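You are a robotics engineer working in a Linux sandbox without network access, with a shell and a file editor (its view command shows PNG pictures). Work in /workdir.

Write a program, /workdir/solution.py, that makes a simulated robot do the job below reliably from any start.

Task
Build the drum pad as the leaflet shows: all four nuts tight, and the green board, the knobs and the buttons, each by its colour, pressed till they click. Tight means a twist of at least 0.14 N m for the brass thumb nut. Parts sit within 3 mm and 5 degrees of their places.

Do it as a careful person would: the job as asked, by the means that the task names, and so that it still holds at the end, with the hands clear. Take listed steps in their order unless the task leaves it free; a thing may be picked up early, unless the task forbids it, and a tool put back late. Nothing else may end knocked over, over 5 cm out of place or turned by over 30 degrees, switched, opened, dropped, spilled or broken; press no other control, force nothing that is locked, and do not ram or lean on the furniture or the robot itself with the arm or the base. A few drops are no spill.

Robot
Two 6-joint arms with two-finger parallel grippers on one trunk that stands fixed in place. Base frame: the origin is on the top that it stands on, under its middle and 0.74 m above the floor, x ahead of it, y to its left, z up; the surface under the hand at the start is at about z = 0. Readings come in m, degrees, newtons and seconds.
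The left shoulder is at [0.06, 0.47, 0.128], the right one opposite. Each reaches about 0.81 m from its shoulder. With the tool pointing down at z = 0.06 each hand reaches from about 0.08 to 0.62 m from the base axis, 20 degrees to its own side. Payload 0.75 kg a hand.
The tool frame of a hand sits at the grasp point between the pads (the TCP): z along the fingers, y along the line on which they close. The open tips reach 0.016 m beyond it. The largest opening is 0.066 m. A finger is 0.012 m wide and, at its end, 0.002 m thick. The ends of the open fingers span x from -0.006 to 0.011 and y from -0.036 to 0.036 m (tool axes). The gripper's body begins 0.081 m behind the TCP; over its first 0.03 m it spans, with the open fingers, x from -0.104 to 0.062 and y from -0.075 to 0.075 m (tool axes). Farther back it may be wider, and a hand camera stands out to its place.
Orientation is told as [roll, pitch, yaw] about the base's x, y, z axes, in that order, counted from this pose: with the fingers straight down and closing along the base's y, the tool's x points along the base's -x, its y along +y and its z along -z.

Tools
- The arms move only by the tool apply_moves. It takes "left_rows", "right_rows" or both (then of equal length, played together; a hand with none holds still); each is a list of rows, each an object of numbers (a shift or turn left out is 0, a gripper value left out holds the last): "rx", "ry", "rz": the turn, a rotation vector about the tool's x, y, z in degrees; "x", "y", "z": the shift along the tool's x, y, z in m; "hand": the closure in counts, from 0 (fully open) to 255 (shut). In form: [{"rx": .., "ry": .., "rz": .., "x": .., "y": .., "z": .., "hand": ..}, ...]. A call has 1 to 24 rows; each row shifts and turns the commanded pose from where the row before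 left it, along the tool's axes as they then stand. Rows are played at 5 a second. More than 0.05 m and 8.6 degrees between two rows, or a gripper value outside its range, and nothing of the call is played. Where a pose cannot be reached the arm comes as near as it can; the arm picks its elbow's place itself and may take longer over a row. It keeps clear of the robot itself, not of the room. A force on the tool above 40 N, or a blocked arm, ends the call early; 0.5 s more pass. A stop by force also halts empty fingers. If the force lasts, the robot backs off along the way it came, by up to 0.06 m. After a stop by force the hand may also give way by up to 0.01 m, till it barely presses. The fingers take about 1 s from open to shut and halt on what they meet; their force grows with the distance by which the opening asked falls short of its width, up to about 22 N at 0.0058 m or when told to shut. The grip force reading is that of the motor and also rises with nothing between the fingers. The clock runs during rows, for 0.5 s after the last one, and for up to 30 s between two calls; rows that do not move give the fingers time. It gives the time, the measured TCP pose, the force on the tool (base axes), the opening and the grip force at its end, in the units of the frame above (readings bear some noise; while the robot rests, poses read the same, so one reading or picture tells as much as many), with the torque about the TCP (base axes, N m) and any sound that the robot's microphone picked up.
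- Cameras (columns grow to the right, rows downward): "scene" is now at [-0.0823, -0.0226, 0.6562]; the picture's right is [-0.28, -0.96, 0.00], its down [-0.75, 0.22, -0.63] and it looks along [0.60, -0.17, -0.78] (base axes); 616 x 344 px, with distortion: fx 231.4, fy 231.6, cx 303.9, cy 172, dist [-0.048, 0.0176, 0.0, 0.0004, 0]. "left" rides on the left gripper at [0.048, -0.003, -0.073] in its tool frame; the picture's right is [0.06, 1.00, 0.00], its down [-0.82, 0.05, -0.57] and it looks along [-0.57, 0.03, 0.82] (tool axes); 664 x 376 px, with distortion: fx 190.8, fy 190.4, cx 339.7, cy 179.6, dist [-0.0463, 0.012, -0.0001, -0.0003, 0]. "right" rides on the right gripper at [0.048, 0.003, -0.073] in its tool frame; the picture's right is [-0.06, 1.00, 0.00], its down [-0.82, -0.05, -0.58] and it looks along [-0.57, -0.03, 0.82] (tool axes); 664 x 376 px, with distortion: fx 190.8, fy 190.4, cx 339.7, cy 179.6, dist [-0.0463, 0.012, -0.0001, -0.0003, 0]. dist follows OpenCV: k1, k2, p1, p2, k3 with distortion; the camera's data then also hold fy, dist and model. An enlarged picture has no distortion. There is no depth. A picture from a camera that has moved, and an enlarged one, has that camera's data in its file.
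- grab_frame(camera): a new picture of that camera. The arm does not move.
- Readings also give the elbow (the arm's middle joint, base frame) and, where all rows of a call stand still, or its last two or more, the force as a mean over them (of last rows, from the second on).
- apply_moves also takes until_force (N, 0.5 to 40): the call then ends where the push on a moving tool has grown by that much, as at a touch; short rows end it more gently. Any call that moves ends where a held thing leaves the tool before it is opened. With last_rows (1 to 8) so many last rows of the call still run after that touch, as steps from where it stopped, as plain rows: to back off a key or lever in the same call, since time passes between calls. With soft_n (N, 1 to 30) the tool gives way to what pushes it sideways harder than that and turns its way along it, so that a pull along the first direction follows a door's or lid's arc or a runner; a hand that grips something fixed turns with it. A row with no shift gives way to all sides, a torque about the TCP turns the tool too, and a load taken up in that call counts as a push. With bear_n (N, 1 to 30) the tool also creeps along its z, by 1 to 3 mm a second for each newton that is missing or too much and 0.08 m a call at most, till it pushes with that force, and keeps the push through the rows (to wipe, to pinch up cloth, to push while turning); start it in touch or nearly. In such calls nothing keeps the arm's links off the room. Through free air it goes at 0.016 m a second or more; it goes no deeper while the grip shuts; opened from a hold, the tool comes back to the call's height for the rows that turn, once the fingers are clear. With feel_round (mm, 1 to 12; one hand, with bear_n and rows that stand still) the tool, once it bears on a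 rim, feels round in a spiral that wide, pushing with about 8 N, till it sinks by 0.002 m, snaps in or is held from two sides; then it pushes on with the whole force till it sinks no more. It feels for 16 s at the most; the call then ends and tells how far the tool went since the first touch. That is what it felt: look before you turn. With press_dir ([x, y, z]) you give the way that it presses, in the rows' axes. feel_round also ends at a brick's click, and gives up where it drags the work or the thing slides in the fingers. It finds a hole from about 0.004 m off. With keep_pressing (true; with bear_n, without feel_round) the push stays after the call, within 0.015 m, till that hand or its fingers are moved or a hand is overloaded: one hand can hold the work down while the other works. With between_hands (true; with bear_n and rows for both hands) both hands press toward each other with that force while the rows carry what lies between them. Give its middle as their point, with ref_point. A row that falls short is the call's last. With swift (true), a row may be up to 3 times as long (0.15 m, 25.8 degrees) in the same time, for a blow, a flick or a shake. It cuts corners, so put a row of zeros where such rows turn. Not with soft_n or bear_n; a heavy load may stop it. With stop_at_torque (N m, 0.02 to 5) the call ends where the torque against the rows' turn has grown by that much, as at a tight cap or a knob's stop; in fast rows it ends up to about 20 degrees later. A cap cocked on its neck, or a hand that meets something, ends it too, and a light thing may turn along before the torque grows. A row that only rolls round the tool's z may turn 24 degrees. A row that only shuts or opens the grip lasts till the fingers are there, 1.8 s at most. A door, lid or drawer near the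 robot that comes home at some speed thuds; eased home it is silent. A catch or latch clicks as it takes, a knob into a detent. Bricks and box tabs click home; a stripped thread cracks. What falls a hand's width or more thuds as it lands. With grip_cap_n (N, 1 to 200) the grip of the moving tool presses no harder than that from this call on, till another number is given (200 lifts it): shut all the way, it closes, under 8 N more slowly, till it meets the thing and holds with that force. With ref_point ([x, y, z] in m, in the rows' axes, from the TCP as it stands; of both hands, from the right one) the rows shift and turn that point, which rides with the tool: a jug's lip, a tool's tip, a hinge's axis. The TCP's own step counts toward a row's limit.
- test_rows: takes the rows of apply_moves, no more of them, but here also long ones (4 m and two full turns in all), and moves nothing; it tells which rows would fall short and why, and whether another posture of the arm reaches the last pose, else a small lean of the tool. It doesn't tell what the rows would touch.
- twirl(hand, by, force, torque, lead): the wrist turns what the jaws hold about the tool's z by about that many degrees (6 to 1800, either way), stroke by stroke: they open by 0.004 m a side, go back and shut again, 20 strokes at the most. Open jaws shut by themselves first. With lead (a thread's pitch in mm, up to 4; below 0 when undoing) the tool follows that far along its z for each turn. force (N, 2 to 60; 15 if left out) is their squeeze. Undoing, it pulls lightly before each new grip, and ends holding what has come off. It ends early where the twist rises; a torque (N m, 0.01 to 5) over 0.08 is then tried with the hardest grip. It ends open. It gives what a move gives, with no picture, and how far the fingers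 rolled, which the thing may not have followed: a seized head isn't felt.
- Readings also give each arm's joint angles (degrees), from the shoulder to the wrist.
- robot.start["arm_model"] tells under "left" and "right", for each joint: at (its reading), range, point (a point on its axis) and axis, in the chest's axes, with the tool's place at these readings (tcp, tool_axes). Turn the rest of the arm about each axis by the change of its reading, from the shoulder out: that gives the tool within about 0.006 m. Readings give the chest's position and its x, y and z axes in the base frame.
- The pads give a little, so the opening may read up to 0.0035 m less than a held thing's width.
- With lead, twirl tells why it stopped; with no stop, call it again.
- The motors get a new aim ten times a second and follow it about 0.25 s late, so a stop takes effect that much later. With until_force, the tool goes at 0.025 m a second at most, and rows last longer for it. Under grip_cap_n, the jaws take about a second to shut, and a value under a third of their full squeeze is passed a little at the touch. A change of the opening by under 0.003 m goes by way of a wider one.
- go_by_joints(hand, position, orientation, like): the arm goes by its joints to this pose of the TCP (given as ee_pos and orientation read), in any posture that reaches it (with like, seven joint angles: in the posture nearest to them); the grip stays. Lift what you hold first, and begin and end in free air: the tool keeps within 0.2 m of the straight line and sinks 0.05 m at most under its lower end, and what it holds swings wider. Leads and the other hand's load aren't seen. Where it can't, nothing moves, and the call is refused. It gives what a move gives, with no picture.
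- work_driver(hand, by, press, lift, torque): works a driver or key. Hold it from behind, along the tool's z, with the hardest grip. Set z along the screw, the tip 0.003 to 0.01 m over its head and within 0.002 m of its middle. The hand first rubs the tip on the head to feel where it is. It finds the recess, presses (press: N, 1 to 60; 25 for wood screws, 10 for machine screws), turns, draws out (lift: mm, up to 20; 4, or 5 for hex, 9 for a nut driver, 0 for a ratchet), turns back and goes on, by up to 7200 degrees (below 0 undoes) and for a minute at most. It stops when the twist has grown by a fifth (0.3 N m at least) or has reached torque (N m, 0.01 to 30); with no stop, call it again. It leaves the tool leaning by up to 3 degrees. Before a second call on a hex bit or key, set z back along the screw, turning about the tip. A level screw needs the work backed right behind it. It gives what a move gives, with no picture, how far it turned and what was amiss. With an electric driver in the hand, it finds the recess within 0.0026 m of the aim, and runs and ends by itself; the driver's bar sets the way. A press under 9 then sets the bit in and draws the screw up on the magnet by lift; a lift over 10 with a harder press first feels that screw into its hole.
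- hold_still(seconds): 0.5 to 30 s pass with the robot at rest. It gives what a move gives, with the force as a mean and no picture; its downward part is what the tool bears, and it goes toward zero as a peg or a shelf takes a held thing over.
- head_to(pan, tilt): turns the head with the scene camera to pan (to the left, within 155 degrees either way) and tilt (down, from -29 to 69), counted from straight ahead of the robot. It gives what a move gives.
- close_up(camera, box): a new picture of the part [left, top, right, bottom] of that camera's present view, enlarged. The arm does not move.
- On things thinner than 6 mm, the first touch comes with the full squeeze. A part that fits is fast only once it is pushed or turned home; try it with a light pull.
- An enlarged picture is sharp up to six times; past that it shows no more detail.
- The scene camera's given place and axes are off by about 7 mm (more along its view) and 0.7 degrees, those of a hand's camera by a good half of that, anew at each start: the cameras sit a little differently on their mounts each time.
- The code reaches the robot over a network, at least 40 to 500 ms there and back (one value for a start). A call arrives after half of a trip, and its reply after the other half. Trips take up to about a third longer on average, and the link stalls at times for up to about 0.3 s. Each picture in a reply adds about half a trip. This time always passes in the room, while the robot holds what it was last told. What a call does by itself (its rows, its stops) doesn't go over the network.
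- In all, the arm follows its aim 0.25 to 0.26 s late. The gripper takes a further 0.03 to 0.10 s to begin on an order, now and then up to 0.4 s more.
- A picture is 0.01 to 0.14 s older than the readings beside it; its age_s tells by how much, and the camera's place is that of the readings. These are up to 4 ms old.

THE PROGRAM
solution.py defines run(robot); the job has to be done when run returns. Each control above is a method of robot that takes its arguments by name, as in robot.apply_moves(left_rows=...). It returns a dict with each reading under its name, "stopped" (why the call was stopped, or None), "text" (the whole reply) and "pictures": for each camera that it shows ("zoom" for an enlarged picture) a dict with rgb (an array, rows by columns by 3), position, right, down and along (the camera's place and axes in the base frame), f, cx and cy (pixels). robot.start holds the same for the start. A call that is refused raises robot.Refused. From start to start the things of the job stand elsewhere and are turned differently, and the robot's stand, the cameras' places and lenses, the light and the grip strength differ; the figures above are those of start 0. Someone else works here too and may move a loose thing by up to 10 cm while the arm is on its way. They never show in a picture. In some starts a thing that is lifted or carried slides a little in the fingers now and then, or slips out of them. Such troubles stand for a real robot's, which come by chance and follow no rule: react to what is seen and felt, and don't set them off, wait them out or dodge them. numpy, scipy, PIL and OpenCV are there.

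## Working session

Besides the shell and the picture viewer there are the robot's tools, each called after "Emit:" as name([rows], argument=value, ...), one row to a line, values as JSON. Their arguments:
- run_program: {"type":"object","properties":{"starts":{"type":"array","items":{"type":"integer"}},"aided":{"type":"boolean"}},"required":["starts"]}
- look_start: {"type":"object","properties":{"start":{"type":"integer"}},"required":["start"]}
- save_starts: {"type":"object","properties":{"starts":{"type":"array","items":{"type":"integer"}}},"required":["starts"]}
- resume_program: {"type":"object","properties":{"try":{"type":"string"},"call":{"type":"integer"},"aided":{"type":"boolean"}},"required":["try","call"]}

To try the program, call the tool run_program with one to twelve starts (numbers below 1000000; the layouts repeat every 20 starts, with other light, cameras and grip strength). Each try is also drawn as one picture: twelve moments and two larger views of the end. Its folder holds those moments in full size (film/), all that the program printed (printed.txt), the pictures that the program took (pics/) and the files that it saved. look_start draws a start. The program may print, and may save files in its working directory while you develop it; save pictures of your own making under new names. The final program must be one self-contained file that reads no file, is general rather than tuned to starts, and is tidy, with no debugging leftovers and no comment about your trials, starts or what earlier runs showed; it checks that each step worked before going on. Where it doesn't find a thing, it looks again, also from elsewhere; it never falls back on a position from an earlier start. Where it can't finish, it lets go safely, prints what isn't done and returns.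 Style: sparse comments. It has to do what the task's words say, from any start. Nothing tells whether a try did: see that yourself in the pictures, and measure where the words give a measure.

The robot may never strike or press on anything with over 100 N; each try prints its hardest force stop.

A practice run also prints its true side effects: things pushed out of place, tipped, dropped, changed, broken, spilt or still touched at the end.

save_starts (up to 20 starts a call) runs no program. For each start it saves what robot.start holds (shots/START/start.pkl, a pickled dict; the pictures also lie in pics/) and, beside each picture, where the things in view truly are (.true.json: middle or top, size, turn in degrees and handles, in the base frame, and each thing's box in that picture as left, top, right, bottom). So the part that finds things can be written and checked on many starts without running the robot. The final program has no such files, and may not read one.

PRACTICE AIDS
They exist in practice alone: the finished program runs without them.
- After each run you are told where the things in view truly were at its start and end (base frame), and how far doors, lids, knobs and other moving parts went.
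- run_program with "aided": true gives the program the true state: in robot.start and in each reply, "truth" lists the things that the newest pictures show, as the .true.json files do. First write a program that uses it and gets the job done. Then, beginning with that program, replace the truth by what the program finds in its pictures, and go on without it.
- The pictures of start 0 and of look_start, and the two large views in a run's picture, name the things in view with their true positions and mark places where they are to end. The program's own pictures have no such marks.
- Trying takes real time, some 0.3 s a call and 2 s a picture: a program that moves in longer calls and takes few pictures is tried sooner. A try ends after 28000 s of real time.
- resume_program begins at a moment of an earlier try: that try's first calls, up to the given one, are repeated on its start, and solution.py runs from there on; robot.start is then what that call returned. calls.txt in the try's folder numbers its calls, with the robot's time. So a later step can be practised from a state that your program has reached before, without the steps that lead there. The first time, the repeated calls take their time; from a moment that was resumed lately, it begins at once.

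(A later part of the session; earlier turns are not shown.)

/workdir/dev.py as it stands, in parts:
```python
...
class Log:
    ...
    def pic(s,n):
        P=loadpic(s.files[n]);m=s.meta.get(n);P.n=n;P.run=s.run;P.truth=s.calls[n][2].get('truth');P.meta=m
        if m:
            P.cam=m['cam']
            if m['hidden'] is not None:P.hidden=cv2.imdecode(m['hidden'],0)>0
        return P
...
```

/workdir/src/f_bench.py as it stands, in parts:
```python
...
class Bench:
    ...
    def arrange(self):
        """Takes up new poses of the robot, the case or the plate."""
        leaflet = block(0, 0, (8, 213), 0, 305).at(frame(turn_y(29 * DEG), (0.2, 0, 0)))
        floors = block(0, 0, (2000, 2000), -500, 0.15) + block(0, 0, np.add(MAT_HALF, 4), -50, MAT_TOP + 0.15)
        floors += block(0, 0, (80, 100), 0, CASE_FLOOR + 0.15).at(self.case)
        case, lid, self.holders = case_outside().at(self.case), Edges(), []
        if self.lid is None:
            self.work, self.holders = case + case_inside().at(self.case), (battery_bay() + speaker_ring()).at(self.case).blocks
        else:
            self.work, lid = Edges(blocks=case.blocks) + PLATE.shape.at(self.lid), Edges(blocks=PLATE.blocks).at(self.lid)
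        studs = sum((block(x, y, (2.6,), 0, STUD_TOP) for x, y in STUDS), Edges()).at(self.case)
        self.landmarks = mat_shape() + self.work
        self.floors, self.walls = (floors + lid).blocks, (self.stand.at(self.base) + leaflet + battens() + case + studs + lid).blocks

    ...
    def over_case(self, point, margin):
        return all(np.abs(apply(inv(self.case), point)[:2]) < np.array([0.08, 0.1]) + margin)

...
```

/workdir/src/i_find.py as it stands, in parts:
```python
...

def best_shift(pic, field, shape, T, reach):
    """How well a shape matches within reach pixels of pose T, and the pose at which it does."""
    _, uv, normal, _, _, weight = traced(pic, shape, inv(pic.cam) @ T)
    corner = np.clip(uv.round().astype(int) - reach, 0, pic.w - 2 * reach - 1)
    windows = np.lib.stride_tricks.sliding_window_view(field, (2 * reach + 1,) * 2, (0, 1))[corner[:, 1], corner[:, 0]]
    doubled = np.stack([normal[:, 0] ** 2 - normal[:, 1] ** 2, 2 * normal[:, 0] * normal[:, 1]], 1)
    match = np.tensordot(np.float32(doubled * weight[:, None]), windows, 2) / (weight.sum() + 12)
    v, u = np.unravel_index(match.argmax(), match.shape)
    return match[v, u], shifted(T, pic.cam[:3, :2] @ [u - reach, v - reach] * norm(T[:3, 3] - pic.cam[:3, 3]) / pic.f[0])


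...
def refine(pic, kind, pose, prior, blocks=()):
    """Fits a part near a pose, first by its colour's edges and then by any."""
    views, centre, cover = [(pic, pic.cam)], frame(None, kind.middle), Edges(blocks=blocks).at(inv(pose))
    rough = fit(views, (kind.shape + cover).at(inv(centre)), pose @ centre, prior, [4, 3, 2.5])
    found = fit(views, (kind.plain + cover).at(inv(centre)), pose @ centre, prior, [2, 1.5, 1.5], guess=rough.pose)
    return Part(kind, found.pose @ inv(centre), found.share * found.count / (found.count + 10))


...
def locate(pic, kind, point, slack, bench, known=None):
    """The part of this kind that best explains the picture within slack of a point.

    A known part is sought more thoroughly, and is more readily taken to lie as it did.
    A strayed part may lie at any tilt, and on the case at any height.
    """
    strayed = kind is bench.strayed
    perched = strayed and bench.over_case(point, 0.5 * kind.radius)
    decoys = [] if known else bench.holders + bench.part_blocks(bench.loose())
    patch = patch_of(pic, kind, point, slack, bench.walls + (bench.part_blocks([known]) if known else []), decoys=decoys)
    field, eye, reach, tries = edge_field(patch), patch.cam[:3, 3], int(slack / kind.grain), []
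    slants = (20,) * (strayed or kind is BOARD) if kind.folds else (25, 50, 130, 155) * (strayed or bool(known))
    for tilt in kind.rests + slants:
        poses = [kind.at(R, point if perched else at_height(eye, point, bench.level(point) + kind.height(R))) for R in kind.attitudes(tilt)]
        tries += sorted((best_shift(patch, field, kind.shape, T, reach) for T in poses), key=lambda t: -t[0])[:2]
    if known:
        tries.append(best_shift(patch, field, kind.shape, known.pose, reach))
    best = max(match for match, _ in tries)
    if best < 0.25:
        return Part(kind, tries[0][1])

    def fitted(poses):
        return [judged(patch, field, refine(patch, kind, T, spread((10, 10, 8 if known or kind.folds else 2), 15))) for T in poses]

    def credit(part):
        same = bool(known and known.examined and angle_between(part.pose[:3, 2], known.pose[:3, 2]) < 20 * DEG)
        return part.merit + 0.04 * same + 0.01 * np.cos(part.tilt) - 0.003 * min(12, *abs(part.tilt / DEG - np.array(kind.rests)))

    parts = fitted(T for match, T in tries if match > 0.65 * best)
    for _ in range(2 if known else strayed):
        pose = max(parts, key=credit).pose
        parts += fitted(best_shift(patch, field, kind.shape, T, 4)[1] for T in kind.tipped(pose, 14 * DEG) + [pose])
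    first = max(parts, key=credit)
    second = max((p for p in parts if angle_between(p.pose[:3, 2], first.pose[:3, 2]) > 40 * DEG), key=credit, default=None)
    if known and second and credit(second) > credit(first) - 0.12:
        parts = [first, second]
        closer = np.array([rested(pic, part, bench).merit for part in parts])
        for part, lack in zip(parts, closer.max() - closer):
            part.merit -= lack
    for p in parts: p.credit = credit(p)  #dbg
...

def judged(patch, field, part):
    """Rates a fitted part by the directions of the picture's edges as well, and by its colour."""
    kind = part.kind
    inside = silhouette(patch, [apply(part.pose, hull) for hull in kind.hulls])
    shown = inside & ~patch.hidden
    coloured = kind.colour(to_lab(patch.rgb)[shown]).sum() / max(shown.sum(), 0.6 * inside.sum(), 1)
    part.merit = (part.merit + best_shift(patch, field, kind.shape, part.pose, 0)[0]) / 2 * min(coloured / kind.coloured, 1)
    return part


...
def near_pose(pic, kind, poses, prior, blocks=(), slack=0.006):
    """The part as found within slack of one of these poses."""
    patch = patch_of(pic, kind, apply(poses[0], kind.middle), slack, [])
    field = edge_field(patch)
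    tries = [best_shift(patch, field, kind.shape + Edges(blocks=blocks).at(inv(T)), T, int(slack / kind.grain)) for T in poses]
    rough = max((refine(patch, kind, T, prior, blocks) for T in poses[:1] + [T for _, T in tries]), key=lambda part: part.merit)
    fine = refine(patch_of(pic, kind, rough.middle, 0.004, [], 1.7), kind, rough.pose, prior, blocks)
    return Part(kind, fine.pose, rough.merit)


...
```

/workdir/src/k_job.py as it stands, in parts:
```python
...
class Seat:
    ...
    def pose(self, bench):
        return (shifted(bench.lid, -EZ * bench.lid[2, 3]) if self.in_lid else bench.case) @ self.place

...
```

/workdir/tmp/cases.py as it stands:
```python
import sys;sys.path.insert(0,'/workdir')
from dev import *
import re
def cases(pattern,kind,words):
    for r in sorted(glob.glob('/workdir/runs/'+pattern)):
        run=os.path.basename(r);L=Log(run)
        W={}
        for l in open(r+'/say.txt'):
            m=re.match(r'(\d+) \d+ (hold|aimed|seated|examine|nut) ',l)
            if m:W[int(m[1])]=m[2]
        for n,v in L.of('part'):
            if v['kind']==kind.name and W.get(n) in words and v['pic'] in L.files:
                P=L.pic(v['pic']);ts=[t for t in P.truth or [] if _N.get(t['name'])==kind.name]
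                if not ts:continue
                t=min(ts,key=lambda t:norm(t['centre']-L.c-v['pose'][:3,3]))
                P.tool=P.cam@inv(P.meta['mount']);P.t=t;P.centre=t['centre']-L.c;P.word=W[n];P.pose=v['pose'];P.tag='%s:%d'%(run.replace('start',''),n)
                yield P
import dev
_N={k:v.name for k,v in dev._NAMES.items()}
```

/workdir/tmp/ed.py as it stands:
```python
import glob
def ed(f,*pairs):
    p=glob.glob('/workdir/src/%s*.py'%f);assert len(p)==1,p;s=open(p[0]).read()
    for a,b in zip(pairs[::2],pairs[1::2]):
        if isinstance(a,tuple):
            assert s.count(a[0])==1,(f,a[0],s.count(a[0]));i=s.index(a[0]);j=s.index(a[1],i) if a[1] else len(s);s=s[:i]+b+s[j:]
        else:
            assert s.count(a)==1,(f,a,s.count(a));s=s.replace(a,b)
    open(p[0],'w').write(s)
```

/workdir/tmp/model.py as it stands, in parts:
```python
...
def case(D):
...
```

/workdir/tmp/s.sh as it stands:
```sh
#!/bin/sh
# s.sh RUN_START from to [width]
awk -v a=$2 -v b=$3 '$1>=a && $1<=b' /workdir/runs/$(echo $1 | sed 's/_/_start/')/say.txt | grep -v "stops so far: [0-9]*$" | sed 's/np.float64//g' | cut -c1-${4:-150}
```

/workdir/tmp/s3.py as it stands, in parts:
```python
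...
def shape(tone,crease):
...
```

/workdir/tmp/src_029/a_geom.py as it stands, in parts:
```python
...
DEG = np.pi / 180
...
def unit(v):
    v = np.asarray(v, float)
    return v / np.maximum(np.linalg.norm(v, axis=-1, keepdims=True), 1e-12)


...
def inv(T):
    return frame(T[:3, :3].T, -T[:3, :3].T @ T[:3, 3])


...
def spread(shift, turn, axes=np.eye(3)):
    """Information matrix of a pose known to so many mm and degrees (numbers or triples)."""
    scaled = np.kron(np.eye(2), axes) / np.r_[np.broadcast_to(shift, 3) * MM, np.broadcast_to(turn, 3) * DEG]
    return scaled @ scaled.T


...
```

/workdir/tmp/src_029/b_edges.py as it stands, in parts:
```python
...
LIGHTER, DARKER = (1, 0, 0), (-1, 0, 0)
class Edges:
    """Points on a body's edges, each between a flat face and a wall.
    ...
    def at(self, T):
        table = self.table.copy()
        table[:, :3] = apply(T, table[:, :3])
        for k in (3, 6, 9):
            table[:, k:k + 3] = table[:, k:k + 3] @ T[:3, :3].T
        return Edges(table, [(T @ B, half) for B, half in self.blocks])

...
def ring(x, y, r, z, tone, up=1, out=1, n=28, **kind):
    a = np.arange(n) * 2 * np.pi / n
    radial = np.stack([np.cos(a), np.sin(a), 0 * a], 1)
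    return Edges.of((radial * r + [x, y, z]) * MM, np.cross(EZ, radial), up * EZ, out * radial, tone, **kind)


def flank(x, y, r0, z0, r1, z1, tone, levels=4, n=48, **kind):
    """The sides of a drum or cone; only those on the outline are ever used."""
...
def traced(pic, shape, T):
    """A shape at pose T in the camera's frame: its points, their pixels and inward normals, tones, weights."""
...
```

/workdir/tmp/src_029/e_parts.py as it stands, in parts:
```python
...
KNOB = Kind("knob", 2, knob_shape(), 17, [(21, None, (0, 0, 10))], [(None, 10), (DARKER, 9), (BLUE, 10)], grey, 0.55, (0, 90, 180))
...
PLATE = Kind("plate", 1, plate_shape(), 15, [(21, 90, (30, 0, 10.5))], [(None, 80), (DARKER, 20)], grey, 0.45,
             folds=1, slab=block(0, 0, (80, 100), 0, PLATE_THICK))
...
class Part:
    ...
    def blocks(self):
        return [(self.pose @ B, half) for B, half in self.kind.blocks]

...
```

```bash
cd /workdir; tmp/s.sh 029_173 1265 1280 150 | grep -v "creep\|look\|note$"; echo; tmp/s.sh 029_175 1085 1441 150 | grep "examine\|grip knob\|TROUBLE\|way down\|note k" | cut -c1-135
```

```text
1266 2054 note knob 0.51 [ 72. -12.  69.] 90,
1269 2064 examine knob 0.46 [75.0 -14.2 61.3] 90.02 ERR[3.0 -2.2 -7.7] tilt 90/90 foot 54 True
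1269 2064 grip knob 16.20 ('left', 0, 60, (0.0), (10.9), 0.012) [-60.2 43.7 66.5 28.7 56.2 102.5]
1272 2072 examine knob 0.65 [71.8 -11.6 67.9] 89.99 ERR[-0.2 0.4 -1.1] tilt 89/90 foot 54 True
1272 2072 grip knob 17.60 ('left', 0, 70, (-0.0), (13.5), 0.012) [-39.5 58.7 37.4 -30.8 86.7 -36.9]
1276 2081 examine knob 0.56 [71.8 -11.9 67.8] 89.98 ERR[-0.2 0.1 -1.2] tilt 89/90 foot 54 True
1276 2081 grip knob 14.21 ('left', 0, -45, (0.0), (10.4), 0.012) [-64.2 41.4 75.9 49.5 50.9 -95.5]
1279 2088 examine knob 0.59 [72.6 -11.4 67.9] 90.01 ERR[0.6 0.6 -1.1] tilt 90/90 foot 54 True
1279 2088 grip knob 17.62 ('left', 0, 70, (-0.0), (13.5), 0.012) [-39.4 58.8 37.3 -30.8 86.8 -36.9]
1279 2088 TROUBLE the knob can't be reached
1279 2088 ===== right knob 6

1087 1534 note knob 0.52 [28. 38. 61.] 88,
1090 1543 examine knob 0.46 [23.6 37.2 67.5] 90.01 ERR[0.6 0.2 -0.5] tilt 90/90 foot 53 True
1090 1543 grip knob 18.35 ('left', 0, 60, (0.0), (10.9), 0.012) [-37.5 37.1 75.9 -35.4 67.3 -86.9]
1093 1551 examine knob 0.61 [22.6 37.4 67.7] 89.98 ERR[-0.4 0.4 -0.3] tilt 89/90 foot 53 True
1093 1551 grip knob 19.67 ('left', 0, 60, (0.0), (10.9), 0.006) [-37.6 37.2 76.5 -35.5 66.5 -87.1]
1184 1663 TROUBLE the left knob doesn't go in
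1185 1664 way down 2.67 45.00 1.01 [-138.8 67.3 28.1] [-66.5 15.1 132.5 0.8 -11.1 -4.6]
1202 1688 examine knob 0.61 [-134.5 63.4 17.6] 179.96 ERR[-0.5 0.4 -0.4] tilt 179/180 foot 9 True
1202 1688 grip knob 22.08 ('left', 0, 150, (0.0), (18.8), 0.012) [-76.9 42.0 78.7 16.7 84.8 33.0]
1205 1693 examine knob 0.40 [-135.6 63.5 24.8] 180.00 ERR[-1.6 0.5 6.8] tilt 179/180 foot 9 True
1205 1693 grip knob 21.07 ('left', 0, 150, (0.0), (18.8), 0.012) [-77.4 40.9 79.3 17.4 84.8 34.3]
1211 1703 way down 3.19 42.00 89.55 [-129.5 152.9 28.9] [-35.5 27.2 110.6 -43.1 70.9 137.8]
1217 1715 grip knob 14.25 ('left', 0, 60, (0.0), (10.9), 0.012) [-79.3 20.9 112.1 28.9 63.0 50.0]
1220 1720 examine knob 0.64 [-139.5 147.1 19.3] 89.98 ERR[-0.5 0.1 0.3] tilt 89/90 foot 6 True
1220 1720 grip knob 14.61 ('left', 0, 60, (0.0), (10.9), 0.012) [-41.2 21.6 112.9 -35.5 62.3 -51.7]
1224 1729 examine knob 0.61 [-139.5 147.6 19.3] 89.98 ERR[-0.5 0.6 0.3] tilt 89/90 foot 6 True
1224 1729 grip knob 13.64 ('left', 0, 60, (0.0), (10.9), 0.012) [-41.2 21.5 112.9 -35.5 62.4 -51.7]
1317 1845 TROUBLE the left knob doesn't go in
1318 1846 way down 2.57 42.00 0.58 [132.8 204.7 30.5] [-42.5 48.9 70.9 38.8 79.8 -124.0]
1336 1873 examine knob 0.62 [132.4 207.5 17.8] 179.99 ERR[0.4 0.5 -0.2] tilt 179/180 foot 9 True
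1336 1873 grip knob 22.63 ('left', 0, 150, (-0.0), (18.8), 0.012) [-13.1 45.7 72.8 -33.0 73.9 -64.9]
1339 1879 examine knob 0.39 [132.4 207.5 17.8] 179.99 ERR[0.4 0.5 -0.2] tilt 179/180 foot 9 True
1339 1879 grip knob 2.23 ('left', 0, 25, (-0.0), (0.4), 0.012) [-71.0 65.9 31.7 -1.9 58.0 -1.7]
1342 1887 examine knob 0.77 [-74.5 -213.8 17.8] 0.04 ERR[0.5 0.2 -0.2] tilt 0/0 foot 9 True
1342 1887 grip knob 1.36 ('left', 0, 25, (0.0), (0.4), 0.012) [-70.8 66.7 29.7 -2.9 60.1 -1.2]
1428 1987 note knob 0.54 [128. 205.  22.] 178,
1431 1993 examine knob 0.61 [132.3 207.3 17.7] 180.00 ERR[0.3 0.3 -0.3] tilt 179/180 foot 9 True
1431 1993 grip knob 22.76 ('left', 0, 150, (-0.0), (18.8), 0.012) [-12.8 42.9 77.8 -35.4 68.1 -70.3]
1434 1999 examine knob 0.44 [132.6 206.7 19.4] 162.10 ERR[0.6 -0.3 1.4] tilt 162/180 foot 9 True
1434 1999 grip knob 20.18 ('left', 0, -130, (-0.0), (17.5), 0.012) [-39.7 37.9 86.5 37.0 57.5 -104.0]
1437 2004 examine knob 0.55 [132.4 207.6 17.5] 179.98 ERR[0.4 0.6 -0.5] tilt 179/180 foot 9 True
1437 2004 grip knob 22.71 ('left', 0, 150, (0.0), (18.8), 0.012) [-12.9 45.0 74.1 -33.7 72.5 -66.1]
1440 2009 examine knob 0.40 [132.6 206.8 19.4] 162.63 ERR[0.6 -0.2 1.4] tilt 162/180 foot 9 True
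1440 2009 grip knob 20.23 ('left', 0, -130, (-0.0), (17.5), 0.012) [-40.0 38.5 85.7 37.2 58.9 -105.8]
1440 2009 TROUBLE the knob can't be reached
```

```bash
cd /workdir; sed -n '1,58p' src/e_parts.py; grep -n "^def ring" -A14 src/b_edges.py; grep -n "def plain" -A6 src/b_edges.py; cd tmp; python3 w.py 3 0.65 029_175:1093,1220,1224,1339,1434,1205 029_173:1269,1272,1276
```

```text
# ---------------------------------------------------------------- the loose parts, in mm

RED, GREEN, BLUE, YELLOW = (0, 1, 0.4), (-0.1, -1, 0.3), (-0.3, 0.2, -1), (0, -0.15, 1)
BRASS, PURPLE, DARK_PURPLE = (-0.35, 0, 1), (0, 1, -0.6), (-0.3, 1, -0.6)


def button_shape(tone):
    e = ring(0, 0, 10.2, 0, tone, up=-1, crease=True) + ring(0, 0, 11.8, 2.7, tone, up=-1) + flank(0, 0, 11.8, 3, 11.8, 15, tone, 7)
    e += ring(0, 0, 14.55, 16.1, tone, up=-1, crease=True) + flank(0, 0, 14.55, 17, 14.55, 22, tone, 3)
    e += ring(0, 0, 14.55, 22.85, tone) + ring(0, 0, 10.77, 24.3, DARKER, crease=True) + ring(0, 0, 10.25, 26.8, ANY)
    return e + block(0, 0, (10.2,), 0, 26.8) + block(0, 0, (11.8,), 2.7, 16.5) + block(0, 0, (14.55,), 16.1, 22.85)


def nut_shape():
    e = ring(0, 0, 5.8, 0, BRASS, up=-1, crease=True, n=20) + flank(0, 0, 5.8, 0, 5.8, 4, BRASS, 3)
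    e += ring(0, 0, 10.66, 4.7, BRASS, up=-1) + flank(0, 0, 10.66, 5, 10.66, 12, BRASS, 5) + ring(0, 0, 10.66, 12.2, BRASS)
    e += ring(0, 0, 10.05, 3.9, ANY, up=-1, crease=True) + ring(0, 0, 10.05, 13, ANY, crease=True)
    e += ring(0, 0, 3.38, 13, LIGHTER, out=-1, crease=True) + ring(0, 0, 2.8, 0, LIGHTER, -1, -1, crease=True)
    return e + block(0, 0, (5.8,), 0, 13) + block(0, 0, (10.66,), 4.45, 12.2)


def knob_shape():
    e = ring(0, 0, 10.46, 0, DARKER, up=-1) + flank(0, 0, 10.5, 0, 10.5, 16, DARKER, 8)
    return e + ring(0, 0, 9.23, 16.56, LIGHTER, crease=True) + block(0, 0, (10.4,), 0, 15) + block(0, 0, (9.2,), 0, 16.5)


def speaker_shape():
    e = ring(0, 0, 19.9, 0, ANY, up=-1, n=40, weight=0.3) + ring(0, 0, 20, 2.6, ANY, n=40, crease=True)
    e += ring(0, 0, 11, 6.5, DARKER, up=-1) + flank(0, 0, 11, 7, 11, 15, DARKER)
    e += ring(0, 0, 11, 14.9, LIGHTER, up=-1) + ring(0, 0, 11, 15.6, ANY)
    return e + block(0, 0, (10.9,), 0, 15.5) + block(0, 0, (19.9,), 0, 2.4)


def battery_shape():
    e = block(0, 0, (12.6, 23.6), 0.3, 16.1)
    for s in (1, -1):
        e += line((-12.6, s * 12.5, 16.5), (12.6, s * 12.5, 16.5), EZ, -s * EY, DARK_PURPLE, crease=True)
        for t in (1, -1):
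            z = 8.25 + t * 7.9
            e += line((-12.6, s * 23.65, z), (12.6, s * 23.65, z), t * EZ, s * EY, PURPLE)
            e += line((s * 12.8, -12, z), (s * 12.8, 12, z), t * EZ, s * EX, ANY)
            e += line((t * 13.1, s * 12.5, 0), (t * 13.1, s * 12.5, 16.5), t * EX, -s * EY, DARK_PURPLE, crease=True)
            e += line((t * 12.65, s * 23.65, 0), (t * 12.65, s * 23.65, 16.5), t * EX, s * EY, PURPLE)
            for end in (1, -1):
                e += line((s * 12.65, end * 12.5, z), (s * 12.65, end * 24, z), t * EZ, s * EX, PURPLE)
    return e


def board_shape():
    e = oblong(0, 0, 16.05, 66.1, 1.5, GREEN, trim=3) + oblong(0, 0, 16.05, 66.1, 0, GREEN, up=-1, trim=3)
    for s in (1, -1):
        e += ring(0, s * 31, 2.64, 1.5, ANY, out=-1, n=12) + cuboid(0, s * 52.1, 6.35, 6.4, 1.5, 8.8, ANY)
        e += flank(0, s * 52.1, 3, 16, 3, 41, ANY, 8) + ring(0, s * 52.1, 2.1, 42.6, ANY, n=10, crease=True)
        e += block(0, s * 52.1, (3,), 9, 42.6)
    return e + cuboid(0, 0, 9.84, 16.85, 1.5, 14.2, ANY) + block(0, 0, (16, 66), 0, 1.5)

101:def ring(x, y, r, z, tone, up=1, out=1, n=28, **kind):
102-    a = np.arange(n) * 2 * np.pi / n
103-    radial = np.stack([np.cos(a), np.sin(a), 0 * a], 1)
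104-    return Edges.of((radial * r + [x, y, z]) * MM, np.cross(EZ, radial), up * EZ, out * radial, tone, **kind)
105-
106-
107-def flank(x, y, r0, z0, r1, z1, tone, levels=4, n=48, **kind):
108-    """The sides of a drum or cone; only those on the outline are ever used."""
109-    a = np.repeat(np.arange(n) * 2 * np.pi / n, levels)
110-    t = np.tile((np.arange(levels) + 0.7) / (levels + 0.4), n)[:, None]
111-    before, radial, after = (np.stack([np.cos(a + d), np.sin(a + d), 0 * a], 1) for d in (-np.pi / n, 0, np.pi / n))
112-    points = radial * (r0 + t * (r1 - r0)) + EZ * (z0 + t * (z1 - z0)) + [x, y, 0]
113-    faces = [unit(side * (z1 - z0) + EZ * (r0 - r1)) for side in (before, after)]
114-    return Edges.of(points * MM, unit(radial * (r1 - r0) + EZ * (z1 - z0)), *faces, tone, **kind)
115-
36:    def plain(self):
37-        """The same edges, with no hue asked of them."""
38-        table = self.table.copy()
39-        table[table[:, 13:15].any(1), 12:15] = 0
40-        return Edges(table, self.blocks)
41-
42-    def seen_from(self, eye):
```

View /workdir/tmp/a.png

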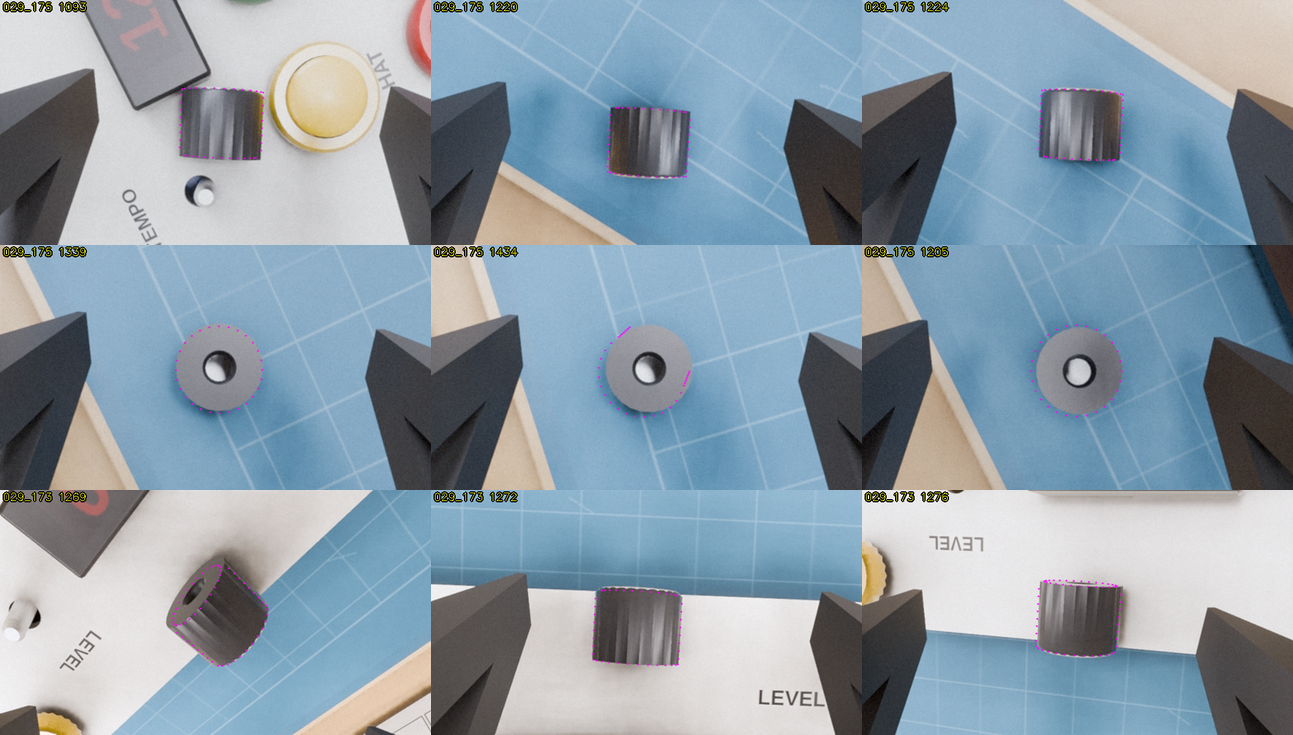

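```bash
cd /workdir/tmp; cat > q3.py <<'E'
from ed import ed
ed('e_parts','''flank(0, 0, 10.5, 0, 10.5, 16, DARKER, 8)
''','''flank(0, 0, 10.5, 0, 10.5, 16, DARKER, 8) + ring(0, 0, 4, 0, LIGHTER, -1, -1, crease=True)
''')
ed('i_find','''        return part.merit + 0.04 * same + 0.01 * np.cos(part.tilt) - 0.003 * min(12, *abs(part.tilt / DEG - np.array(kind.rests)))
''','''        side_on = kind is KNOB and abs(unit(part.middle - eye) @ part.pose[:3, 2]) < 0.3
        unrest = min(12, *abs(part.tilt / DEG - np.array(kind.rests)))
        return part.merit + same * (0.04 + 0.15 * side_on) + 0.01 * np.cos(part.tilt) - 0.003 * unrest
''')
ed('f_bench','''            self.work, lid = Edges(blocks=case.blocks) + PLATE.shape.at(self.lid), Edges(blocks=PLATE.blocks).at(self.lid)
''','''            self.work, lid = Edges(blocks=case.blocks) + PLATE.shape.at(self.lid), Edges(blocks=PLATE.blocks).at(self.lid)
            self.holders = lid.blocks[:1]
''')
E
python3 q3.py; sed -i 's/self\.holders/self.decoys/g; s/bench\.holders/bench.decoys/g' ../src/*.py; cat e6.py; sed -n 36,62p ../src/b_edges.py
```

```text
"""re-run examine's fit on recorded pictures: e6.py KIND"""
from cases import *
import dev,time
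kinds=[k for k in KINDS if sys.argv[1] in k.name]
f='/workdir/tmp/ex_%s.pkl'%sys.argv[1]
if not os.path.exists(f) or len(sys.argv)>2:
    C=[]
    for k in kinds:
        for P in cases(sys.argv[2] if len(sys.argv)>2 else '02*',k,('examine',)):
            P._lab=None;P.kn=k.name;P.truth=None
            if norm(P.centre-apply(P.pose,k.middle))<.015:C.append({**P.__dict__})
    pickle.dump(C,open(f,'wb'))
b=Bench([(.06,.47,.128),(.06,-.47,.128)]);b.base=frame(None,(-.4,0,0));b.arrange();E=[];M=[];t0=time.time()
for d in pickle.load(open(f,'rb')):
    P=Picture.__new__(Picture);P.__dict__.update(d);k=[k for k in KINDS if k.name==P.kn][0]
    if P.centre[2]>.05:continue
    known=Part(k,k.at(np.eye(3) if not k.folds else P.pose[:3,:3],P.centre+[.002,-.002,0]))
    s=locate(P,k,known.middle,.016,b,known);T=rested(P,s,b).pose;p=Part(k,T)
    e=(p.middle-P.centre)/MM;dt=p.tilt/DEG-P.t['tilt']
    riv=max([r.credit for r in s.rivals if abs(r.tilt/DEG-P.t['tilt'])>35],default=0);good=max([r.credit for r in s.rivals if abs(r.tilt/DEG-P.t['tilt'])<=35],default=0)
    E.append(np.r_[e,dt]);M.append(good-riv)
    if norm(e)>2 or abs(dt)>5 or good-riv<.06 or P.t['tilt']>20:print(P.tag,P.t['tilt'],'dt %.0f'%dt,e,'merit %.2f good %.2f rival %.2f'%(s.merit,good,riv),'raw z %.1f'%((s.middle-P.centre)[2]/MM))
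print(len(E),np.median(E,0),np.std(E,0),np.percentile(M,[0,5,50]),'%.1fs each'%((time.time()-t0)/len(E)))
    def plain(self):
        """The same edges, with no hue asked of them."""
        table = self.table.copy()
        table[table[:, 13:15].any(1), 12:15] = 0
        return Edges(table, self.blocks)

    def seen_from(self, eye):
        """Rows of place, tangent, inward direction, tone and weight for the points in sight."""
        t = self.table
        view = unit(eye - t[:, :3])
        face, wall = (view * t[:, 6:9]).sum(1), (view * t[:, 9:12]).sum(1)
        keep = ((face > 0.05) & ((wall < 0.03) | (t[:, 15] > 0))) | ((face < 0.03) & (wall > 0.03))
        inward = -np.where((face > 0.05)[:, None], t[:, 9:12], t[:, 6:9] + t[:, 9:12])
        weight = t[:, 16:] * np.linalg.norm(np.cross(view, t[:, 3:6]), axis=1, keepdims=True)
        rows = np.hstack([t[:, :6], inward, t[:, 12:15], weight])[keep]
        return rows[~behind(self.blocks, rows[:, :3], eye)]


def behind(blocks, X, eye):
    """Which points have one of the boxes or drums between them and the eye."""
    hit = np.zeros(len(X), bool)
    for B, half in blocks:
        a = (X - B[:3, 3]) @ B[:3, :3]
        d = (eye - B[:3, 3]) @ B[:3, :3] - a + 1e-9
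        if len(half) == 3:
            t0, t1 = (-half - a) / d, (half - a) / d
        else:
```

```bash
cd /workdir/tmp; cat > q3.py <<'E'
from ed import ed
ed('i_find','''def best_shift(pic, field, shape, T, reach):''','''def best_shift(pic, field, shape, T, reach, cover=()):''',
'''traced(pic, shape, inv(pic.cam) @ T)''','''traced(pic, shape + Edges(blocks=cover).at(inv(T)) if cover else shape, inv(pic.cam) @ T)''',
'''kind.shape + Edges(blocks=blocks).at(inv(T)), T, int(slack / kind.grain))''','''kind.shape, T, int(slack / kind.grain), blocks)''',
'''    field, eye, reach, tries =''','''    lid = bench.floors[-1:] if bench.lid is not None and bench.over_case(point, 0) else []
    field, eye, reach, tries =''',
'''kind.shape, T, reach) for T in poses), key''','''kind.shape, T, reach, lid) for T in poses), key''',
'''known.pose, reach))''','''known.pose, reach, lid))''',
'''        return [judged(patch, field, refine(patch, kind, T, spread((10, 10, 8 if known or kind.folds else 2), 15))) for T in poses]
''','''        prior = spread((10, 10, 8 if known or kind.folds else 2), 15)
        return [judged(patch, field, refine(patch, kind, T, prior, lid), lid) for T in poses]
''',
'''kind.shape, T, 4)[1]''','''kind.shape, T, 4, lid)[1]''',
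'''def judged(patch, field, part):''','''def judged(patch, field, part, cover=()):''',
'''part.pose, 0)[0]''','''part.pose, 0, cover)[0]''')
E
python3 q3.py; (python3 q4.py 029 2>&1 | grep -v "seated" | cut -c1-150 > o1.txt &  python3 e6.py knob '02*' > o2.txt 2>&1; wait); grep -v "BOOK\|ERR\[-\?[0-9][0-9]" o1.txt; grep -c BOOK o1.txt; tail -30 o2.txt
```

```text
029_start162 134 speaker 0.69 [-30.  40.  29.] ERR[-0.2 -1.2 -0.4] tilt 0/0 foot 21 | was 0.69 ERR[0.5 -0.3 -0.4] tilt 0/0 foot 21 
029_start162 728 yellow button 0.64 [-14.  47.  73.] ERR[-4.7 2.4 7.5] tilt 150/33 foot 43 | was 0.63 ERR[-4.9 2.4 7.7] tilt 151/33 foot 4
029_start162 731 yellow button 0.58 [-12.  46.  72.] ERR[-3.5 1.0 6.3] tilt 168/33 foot 43 | was 0.56 ERR[-3.2 1.6 6.2] tilt 169/33 foot 4
029_start162 958 blue button 0.61 [-55.   4.  74.] ERR[-4.2 2.6 7.6] tilt 150/32 foot 43 | was 0.60 ERR[-4.3 2.6 7.7] tilt 151/32 foot 4
029_start162 961 blue button 0.58 [-55.   2.  73.] ERR[-3.7 1.3 6.9] tilt 163/32 foot 43 | was 0.58 ERR[-3.7 1.7 6.9] tilt 163/32 foot 4
029_start162 964 blue button 0.62 [-54.   3.  72.] ERR[-3.1 1.5 6.4] tilt 169/32 foot 43 | was 0.62 ERR[-3.0 1.5 6.1] tilt 169/32 foot 4
029_start162 1097 knob 0.52 [26. 38. 73.] ERR[-1.5 1.0 3.6] tilt 90/90 foot 56 | was 0.51 ERR[-1.8 1.2 4.1] tilt 89/90 foot 56
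029_start162 1100 knob 0.53 [28. 36. 68.] ERR[0.5 -0.6 -1.4] tilt 89/90 foot 56 | was 0.63 ERR[0.4 -1.6 -1.3] tilt 89/90 foot 5
029_start162 1104 knob 0.70 [28. 37. 68.] ERR[-0.0 -0.1 -1.1] tilt 90/90 foot 56 | was 0.69 ERR[-0.1 -0.2 -1.0] tilt 90/90 foot 
029_start162 1168 knob 0.24 [35. 52. 74.] ERR[-0.8 -20.9 55.9] tilt 0/180 foot 9 | was 0.22 ERR[-0.8 -20.9 55.9] tilt 0/180 foot
029_start172 913 blue button 0.56 [-43.  -2.  64.] ERR[0.5 -0.9 -2.4] tilt 42/41 foot 44 | was 0.57 ERR[0.8 -1.3 -3.1] tilt 42/41 foot 4
029_start172 916 blue button 0.68 [-44.  -1.  66.] ERR[0.2 -0.2 -0.1] tilt 40/41 foot 44 | was 0.69 ERR[0.2 -0.5 8.6] tilt 37/41 foot 44
029_start172 932 blue button 0.62 [-44.  -0.  66.] ERR[0.5 -0.0 -0.2] tilt 36/38 foot 43 | was 0.64 ERR[0.5 -0.0 -0.2] tilt 36/38 foot 4
029_start172 935 blue button 0.66 [-44.   0.  66.] ERR[0.1 0.3 0.4] tilt 37/38 foot 43 | was 0.67 ERR[0.1 0.0 8.8] tilt 34/38 foot 43 
029_start172 950 blue button 0.65 [-44.   0.  65.] ERR[-0.1 0.1 -0.7] tilt 30/31 foot 44 | was 0.66 ERR[-0.1 0.2 -0.6] tilt 29/31 foot 4
029_start172 953 blue button 0.66 [-44.   1.  67.] ERR[-0.4 0.7 0.5] tilt 29/31 foot 44 | was 0.66 ERR[-1.0 0.3 8.7] tilt 29/31 foot 44
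029_start173 353 nut 0.67 [-63.  83.  72.] ERR[1.0 0.1 -1.3] tilt 41/44 foot 59 | was 0.67 ERR[1.1 0.1 -1.2] tilt 42/44 foot 59
029_start173 356 nut 0.68 [-63.  83.  72.] ERR[0.9 0.4 -0.6] tilt 44/44 foot 59 | was 0.68 ERR[0.9 0.4 -0.6] tilt 44/44 foot 59
029_start173 605 nut 0.66 [-51.  59.  69.] ERR[0.5 -0.3 -0.3] tilt 90/93 foot 55 | was 0.67 ERR[0.5 -0.3 -0.3] tilt 90/93 foot 5
029_start173 608 nut 0.54 [-50.  59.  64.] ERR[0.9 0.0 -5.4] tilt 89/93 foot 55 | was 0.51 ERR[1.0 -0.0 -5.3] tilt 89/93 foot 5
029_start173 760 yellow button 0.60 [-45.  42.  66.] ERR[-0.4 -0.7 -2.6] tilt 77/69 foot 45 | was 0.60 ERR[-1.0 1.7 2.5] tilt 77/69 foot 45
029_start173 763 yellow button 0.54 [-46.  43.  67.] ERR[-0.8 0.2 -1.6] tilt 63/69 foot 45 | was 0.54 ERR[-0.9 1.1 4.0] tilt 64/69 foot 45
029_start173 1115 knob 0.51 [ 75. -13.  61.] ERR[2.8 -2.8 -7.6] tilt 90/90 foot 55 | was 0.45 ERR[2.5 -2.8 -7.6] tilt 89/90 foot 5
029_start173 1140 knob 0.26 [31. 16. 67.] ERR[-4.6 -35.7 -0.8] tilt 89/0 foot 60 | was 0.47 ERR[-4.6 -35.7 -0.8] tilt 89/0 foot 
029_start173 1143 knob 0.08 [31. 16. 67.] ERR[-4.6 -35.7 -0.8] tilt 89/0 foot 60 | was 0.07 ERR[-4.6 -35.7 -0.8] tilt 89/0 foot 
029_start173 1187 knob 0.58 [ 72. -10.  68.] ERR[0.3 0.0 -0.9] tilt 89/90 foot 55 | was 0.43 ERR[2.9 -3.8 -9.5] tilt 89/90 foot 5
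029_start173 1212 knob 0.19 [32. 17. 66.] ERR[-3.9 -35.1 -1.9] tilt 89/0 foot 60 | was 0.48 ERR[-3.9 -35.1 -1.9] tilt 89/0 foot 
029_start173 1269 knob 0.49 [ 73. -13.  64.] ERR[1.4 -1.2 -4.8] tilt 90/90 foot 54 | was 0.46 ERR[3.0 -2.2 -7.7] tilt 90/90 foot 5
029_start173 1272 knob 0.62 [ 73. -12.  68.] ERR[1.0 0.4 -1.3] tilt 89/90 foot 54 | was 0.65 ERR[-0.2 0.4 -1.1] tilt 89/90 foot 5
029_start173 1276 knob 0.60 [ 72. -12.  68.] ERR[-0.2 0.0 -1.3] tilt 89/90 foot 54 | was 0.56 ERR[-0.2 0.1 -1.2] tilt 89/90 foot 5
029_start173 1279 knob 0.55 [ 73. -11.  68.] ERR[0.5 0.6 -1.1] tilt 89/90 foot 54 | was 0.59 ERR[0.6 0.6 -1.1] tilt 90/90 foot 54
029_start174 227 nut 0.59 [64. 85. 69.] ERR[0.4 -1.1 0.0] tilt 0/0 foot 63 | was 0.59 ERR[1.9 -1.2 -3.1] tilt 20/0 foot 63
029_start174 230 nut 0.54 [64. 85. 69.] ERR[0.4 -1.1 0.0] tilt 0/0 foot 63 | was 0.63 ERR[2.8 -1.4 -4.3] tilt 0/0 foot 63 
029_start174 776 green button 0.56 [-6.  0. 55.] ERR[-0.7 0.1 -1.5] tilt 0/0 foot 43 | was 0.58 ERR[-0.4 1.3 7.8] tilt 155/0 foot 43
029_start174 802 green button 0.56 [-6.  0. 55.] ERR[-0.7 0.1 -1.5] tilt 0/0 foot 43 | was 0.60 ERR[-0.4 0.7 6.8] tilt 155/0 foot 43
029_start174 865 green button 0.57 [-6.  0. 55.] ERR[-0.7 0.1 -1.5] tilt 0/0 foot 43 | was 0.58 ERR[-0.8 2.2 8.9] tilt 154/0 foot 43
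029_start175 750 green button 0.60 [-56. -81.  84.] ERR[-0.2 0.5 -1.2] tilt 0/0 foot 71 | was 0.60 ERR[-0.2 0.5 -1.0] tilt 0/0 foot 71 
029_start175 1090 knob 0.44 [24. 37. 68.] ERR[0.6 0.3 -0.4] tilt 90/90 foot 53 | was 0.46 ERR[0.6 0.2 -0.5] tilt 90/90 foot 53
029_start175 1093 knob 0.52 [23. 37. 68.] ERR[-0.4 0.4 -0.3] tilt 89/90 foot 53 | was 0.61 ERR[-0.4 0.4 -0.3] tilt 89/90 foot 5
029_start175 1464 knob 0.43 [ 29. -16.  69.] ERR[-5.9 -67.7 0.8] tilt 90/0 foot 60 | was 0.42 ERR[-4.4 -67.5 0.3] tilt 106/0 foot 
029_start175 1467 knob 0.49 [ 30. -18.  69.] ERR[-4.7 -69.6 0.8] tilt 89/0 foot 60 | was 0.44 ERR[-4.8 -69.6 0.9] tilt 89/0 foot 6
029_start175 1470 knob 0.08 [ 30. -18.  69.] ERR[-4.8 -69.6 0.9] tilt 89/0 foot 60 | was 0.01 ERR[-4.8 -69.6 0.9] tilt 89/0 foot 6
029_start175 1632 knob 0.41 [26. -9. 80.] ERR[-9.1 -61.0 11.8] tilt 90/0 foot 60 | was 0.33 ERR[-1.4 -56.6 8.5] tilt 157/0 foot 
029_start175 1659 knob 0.32 [31. 16. 68.] ERR[-4.0 -35.8 0.3] tilt 89/0 foot 60 | was 0.47 ERR[-4.0 -35.8 0.3] tilt 89/0 foot 6
029_start175 1663 knob 0.55 [30. 12. 69.] ERR[-5.1 -39.5 1.0] tilt 135/0 foot 60 | was 0.43 ERR[-5.1 -39.6 0.8] tilt 134/0 foot 
029_start175 1666 knob 0.46 [30. 11. 73.] ERR[-5.2 -41.1 5.4] tilt 129/0 foot 60 | was 0.58 ERR[-5.2 -39.8 3.5] tilt 133/0 foot 
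029_start176 722 green button 0.56 [-6. -1. 55.] ERR[-0.2 0.4 -1.5] tilt 0/0 foot 43 | was 0.58 ERR[-0.3 1.6 6.6] tilt 157/0 foot 43
029_start176 748 green button 0.56 [-6. -1. 55.] ERR[-0.2 0.4 -1.5] tilt 0/0 foot 43 | was 0.58 ERR[-0.0 1.2 6.7] tilt 157/0 foot 43
029_start176 809 green button 0.57 [-6. -1. 55.] ERR[-0.2 0.4 -1.5] tilt 0/0 foot 43 | was 0.61 ERR[-0.1 1.4 6.8] tilt 157/0 foot 43
029_start177 558 nut 0.62 [ 64. -84.  69.] ERR[-0.7 -0.5 0.0] tilt 0/0 foot 63 | was 0.61 ERR[2.1 1.7 -3.5] tilt 16/0 foot 63 
029_start177 561 nut 0.64 [ 64. -84.  69.] ERR[-0.7 -0.5 0.0] tilt 0/0 foot 63 | was 0.63 ERR[2.7 2.0 -4.5] tilt 0/0 foot 63 T
029_start179 941 blue button 0.57 [-49.   0.  55.] ERR[-0.4 -0.5 -1.5] tilt 0/0 foot 43 | was 0.57 ERR[0.0 0.6 6.1] tilt 154/0 foot 43 
029_start179 967 blue button 0.56 [-49.   0.  55.] ERR[-0.4 -0.5 -1.5] tilt 0/0 foot 43 | was 0.57 ERR[-0.7 1.7 9.1] tilt 154/0 foot 43
029_start179 971 blue button 0.58 [-49.   0.  55.] ERR[-0.4 -0.5 -1.5] tilt 0/0 foot 43 | was 0.58 ERR[-0.1 -0.4 9.3] tilt 179/0 foot 4
029_start181 102 speaker 0.68 [-30.  40.  29.] ERR[-0.3 -1.2 -0.4] tilt 0/0 foot 21 | was 0.69 ERR[0.9 -0.6 -0.3] tilt 0/0 foot 21 
029_start181 212 nut 0.71 [44. 88. 62.] ERR[1.2 -1.1 -2.5] tilt 0/0 foot 58 | was 0.71 ERR[0.2 -0.2 -0.5] tilt 0/0 foot 58 
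029_start181 696 yellow button 0.69 [-30.  -3.  72.] ERR[-0.3 0.3 -0.4] tilt 0/0 foot 58 | was 0.68 ERR[0.2 -0.5 -2.3] tilt 0/0 foot 58 
029_start181 750 green button 0.60 [-6. -0. 55.] ERR[-0.6 0.8 -1.5] tilt 0/0 foot 43 | was 0.62 ERR[-0.6 1.8 7.9] tilt 156/0 foot 43
029_start181 776 green button 0.63 [-6. -0. 55.] ERR[-0.6 0.8 -1.5] tilt 0/0 foot 43 | was 0.63 ERR[-0.5 1.6 7.8] tilt 156/0 foot 43
029_start181 826 green button 0.58 [-6. -0. 55.] ERR[-0.6 0.8 -1.5] tilt 0/0 foot 43 | was 0.63 ERR[-0.5 1.6 7.5] tilt 155/0 foot 43
029_start183 170 nut 0.69 [64. 85. 69.] ERR[-0.5 -0.2 0.0] tilt 0/0 foot 63 | was 0.69 ERR[2.5 -1.7 -4.5] tilt 0/0 foot 63 
19
Traceback (most recent call last):
  File "/workdir/tmp/e6.py", line 9, in <module>
    for P in cases(sys.argv[2] if len(sys.argv)>2 else '02*',k,('examine',)):
             ~~~~~^^^^^^^^^^^^^^^^^^^^^^^^^^^^^^^^^^^^^^^^^^^^^^^^^^^^^^^^^^
  File "/workdir/tmp/cases.py", line 6, in cases
    run=os.path.basename(r);L=Log(run)
                              ~~~^^^^^
  File "/workdir/dev.py", line 55, in __init__
    s.run=run;s.E=entries(run);s.start=s.E[0][2]
                  ~~~~~~~^^^^^
  File "/workdir/dev.py", line 49, in entries
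    f=open(f'/workdir/runs/{run}/log.pkl','rb');out=[]
FileNotFoundError: [Errno 2] No such file or directory: '/workdir/runs/028_start160/log.pkl'
```

```bash
cd /workdir/tmp; cat > q3.py <<'E'
from ed import ed
ed('i_find','''def best_shift(pic, field, shape, T, reach, cover=()):''','''def best_shift(pic, field, shape, T, reach):''',
'''traced(pic, shape + Edges(blocks=cover).at(inv(T)) if cover else shape, inv(pic.cam) @ T)''','''traced(pic, shape, inv(pic.cam) @ T)''',
'''kind.shape, T, int(slack / kind.grain), blocks)''','''kind.shape + Edges(blocks=blocks).at(inv(T)), T, int(slack / kind.grain))''',
'''    lid = bench.floors[-1:] if bench.lid is not None and bench.over_case(point, 0) else []
''','',
'''kind.shape, T, reach, lid) for T in poses), key''','''kind.shape, T, reach) for T in poses), key''',
'''known.pose, reach, lid))''','''known.pose, reach))''',
'''        prior = spread((10, 10, 8 if known or kind.folds else 2), 15)
        return [judged(patch, field, refine(patch, kind, T, prior, lid), lid) for T in poses]
''','''        return [judged(patch, field, refine(patch, kind, T, spread((10, 10, 8 if known or kind.folds else 2), 15))) for T in poses]
''',
'''kind.shape, T, 4, lid)[1]''','''kind.shape, T, 4)[1]''',
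'''def judged(patch, field, part, cover=()):''','''def judged(patch, field, part):''',
'''part.pose, 0, cover)[0]''','''part.pose, 0)[0]''')
E
python3 q3.py; diff src_029/i_find.py ../src/i_find.py; python3 e6.py knob '02[579]' 2>&1 | tail -40 | cut -c1-150; cd ..; python3 tmp/mock.py 009_start18 2>&1 | tail -3 | cut -c1-300; cat exp/d.py; ls exp; cat exp/dropA.py | tail -2
```

```text
75c75
<     decoys = [] if known else bench.holders + bench.part_blocks(bench.loose())
---
>     decoys = [] if known else bench.decoys + bench.part_blocks(bench.loose())
93c93,95
<         return part.merit + 0.04 * same + 0.01 * np.cos(part.tilt) - 0.003 * min(12, *abs(part.tilt / DEG - np.array(kind.rests)))
---
>         side_on = kind is KNOB and abs(unit(part.middle - eye) @ part.pose[:3, 2]) < 0.3
>         unrest = min(12, *abs(part.tilt / DEG - np.array(kind.rests)))
>         return part.merit + same * (0.04 + 0.15 * side_on) + 0.01 * np.cos(part.tilt) - 0.003 * unrest
127c129
<     steps = np.linspace(-9, 5, 71)[:, None] * MM * unit(part.middle - pic.cam[:3, 3])
---
>     steps = np.linspace(-2.5 if bench.over_case(part.middle, 0) else -9, 5, 71)[:, None] * MM * unit(part.middle - pic.cam[:3, 3])
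numpy/_core/fromnumeric.py:3860: RuntimeWarning: Mean o
  return _methods._mean(a, axis=axis, dtype=dtype,
numpy/_core/_methods.py:144: RuntimeWarning: invalid va
  ret = ret.dtype.type(ret / rcount)
numpy/_core/_methods.py:222: RuntimeWarning: Degrees of
  ret = _var(a, axis=axis, dtype=dtype, out=out, ddof=ddof,
numpy/_core/_methods.py:180: RuntimeWarning: invalid va
  arrmean = um.true_divide(arrmean, div, out=arrmean,
numpy/_core/_methods.py:214: RuntimeWarning: invalid va
  ret = ret.dtype.type(ret / rcount)
Traceback (most recent call last):
  File "/workdir/tmp/e6.py", line 23, in <module>
    print(len(E),np.median(E,0),np.std(E,0),np.percentile(M,[0,5,50]),'%.1fs each'%((time.time()-t0)/len(E)))
                                            ~~~~~~~~~~~~~^^^^^^^^^^^^
IndexError: index -1 is out of bounds for axis 0 with size 0
522 1014   creep [-0.0 -0.0 -3.0] miss [-0.0 -0.0 -0.0]
523 1015   press 1.16 [-0.1 -0.1 2.8] [0.0 0.0 0.0]
[] 1020.7000000000642 28.191540752
_rng=np.random.default_rng(int(_os.getcwd().split('start')[-1].split('_')[0]))
_drops={}
_follow=Arm.follow
def _dropping(self,path,width=None,rest=1):
    part=self.held
    if part is not None and _drops.get(part.kind,0)<DROP_MOST.get(part.kind,0) and part.middle[2]>0.0:
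        far=norm(self.true(path[-1])[:2,3]-self.pose[:2,3])>0.05
        if _rng.random()<(DROP_P if far else DROP_P/5):
            _drops[part.kind]=_drops.get(part.kind,0)+1
            _follow(self,path[:1+_rng.integers(len(path))],None,0)
            say('DROP',part.kind.name,part.middle/MM)
            self.set_opening(min(self.width+0.006,WIDEST));self.set_opening(0)
            return _follow(self,path[-1:],None,rest) if not far else self.travel(self.true(path[-1]))
    return _follow(self,path,width,rest)
Arm.follow=_dropping
d.py
drop.py
dropA.py
dropB.py
e1.py
e2.py
e3.py
e4.py
e5.py
e6.py
restore.py
Arm.follow=_dropping
DROP_P=0.7;DROP_MOST={BOARD:2,SPEAKER:2,BATTERY:2,PLATE:2}
```

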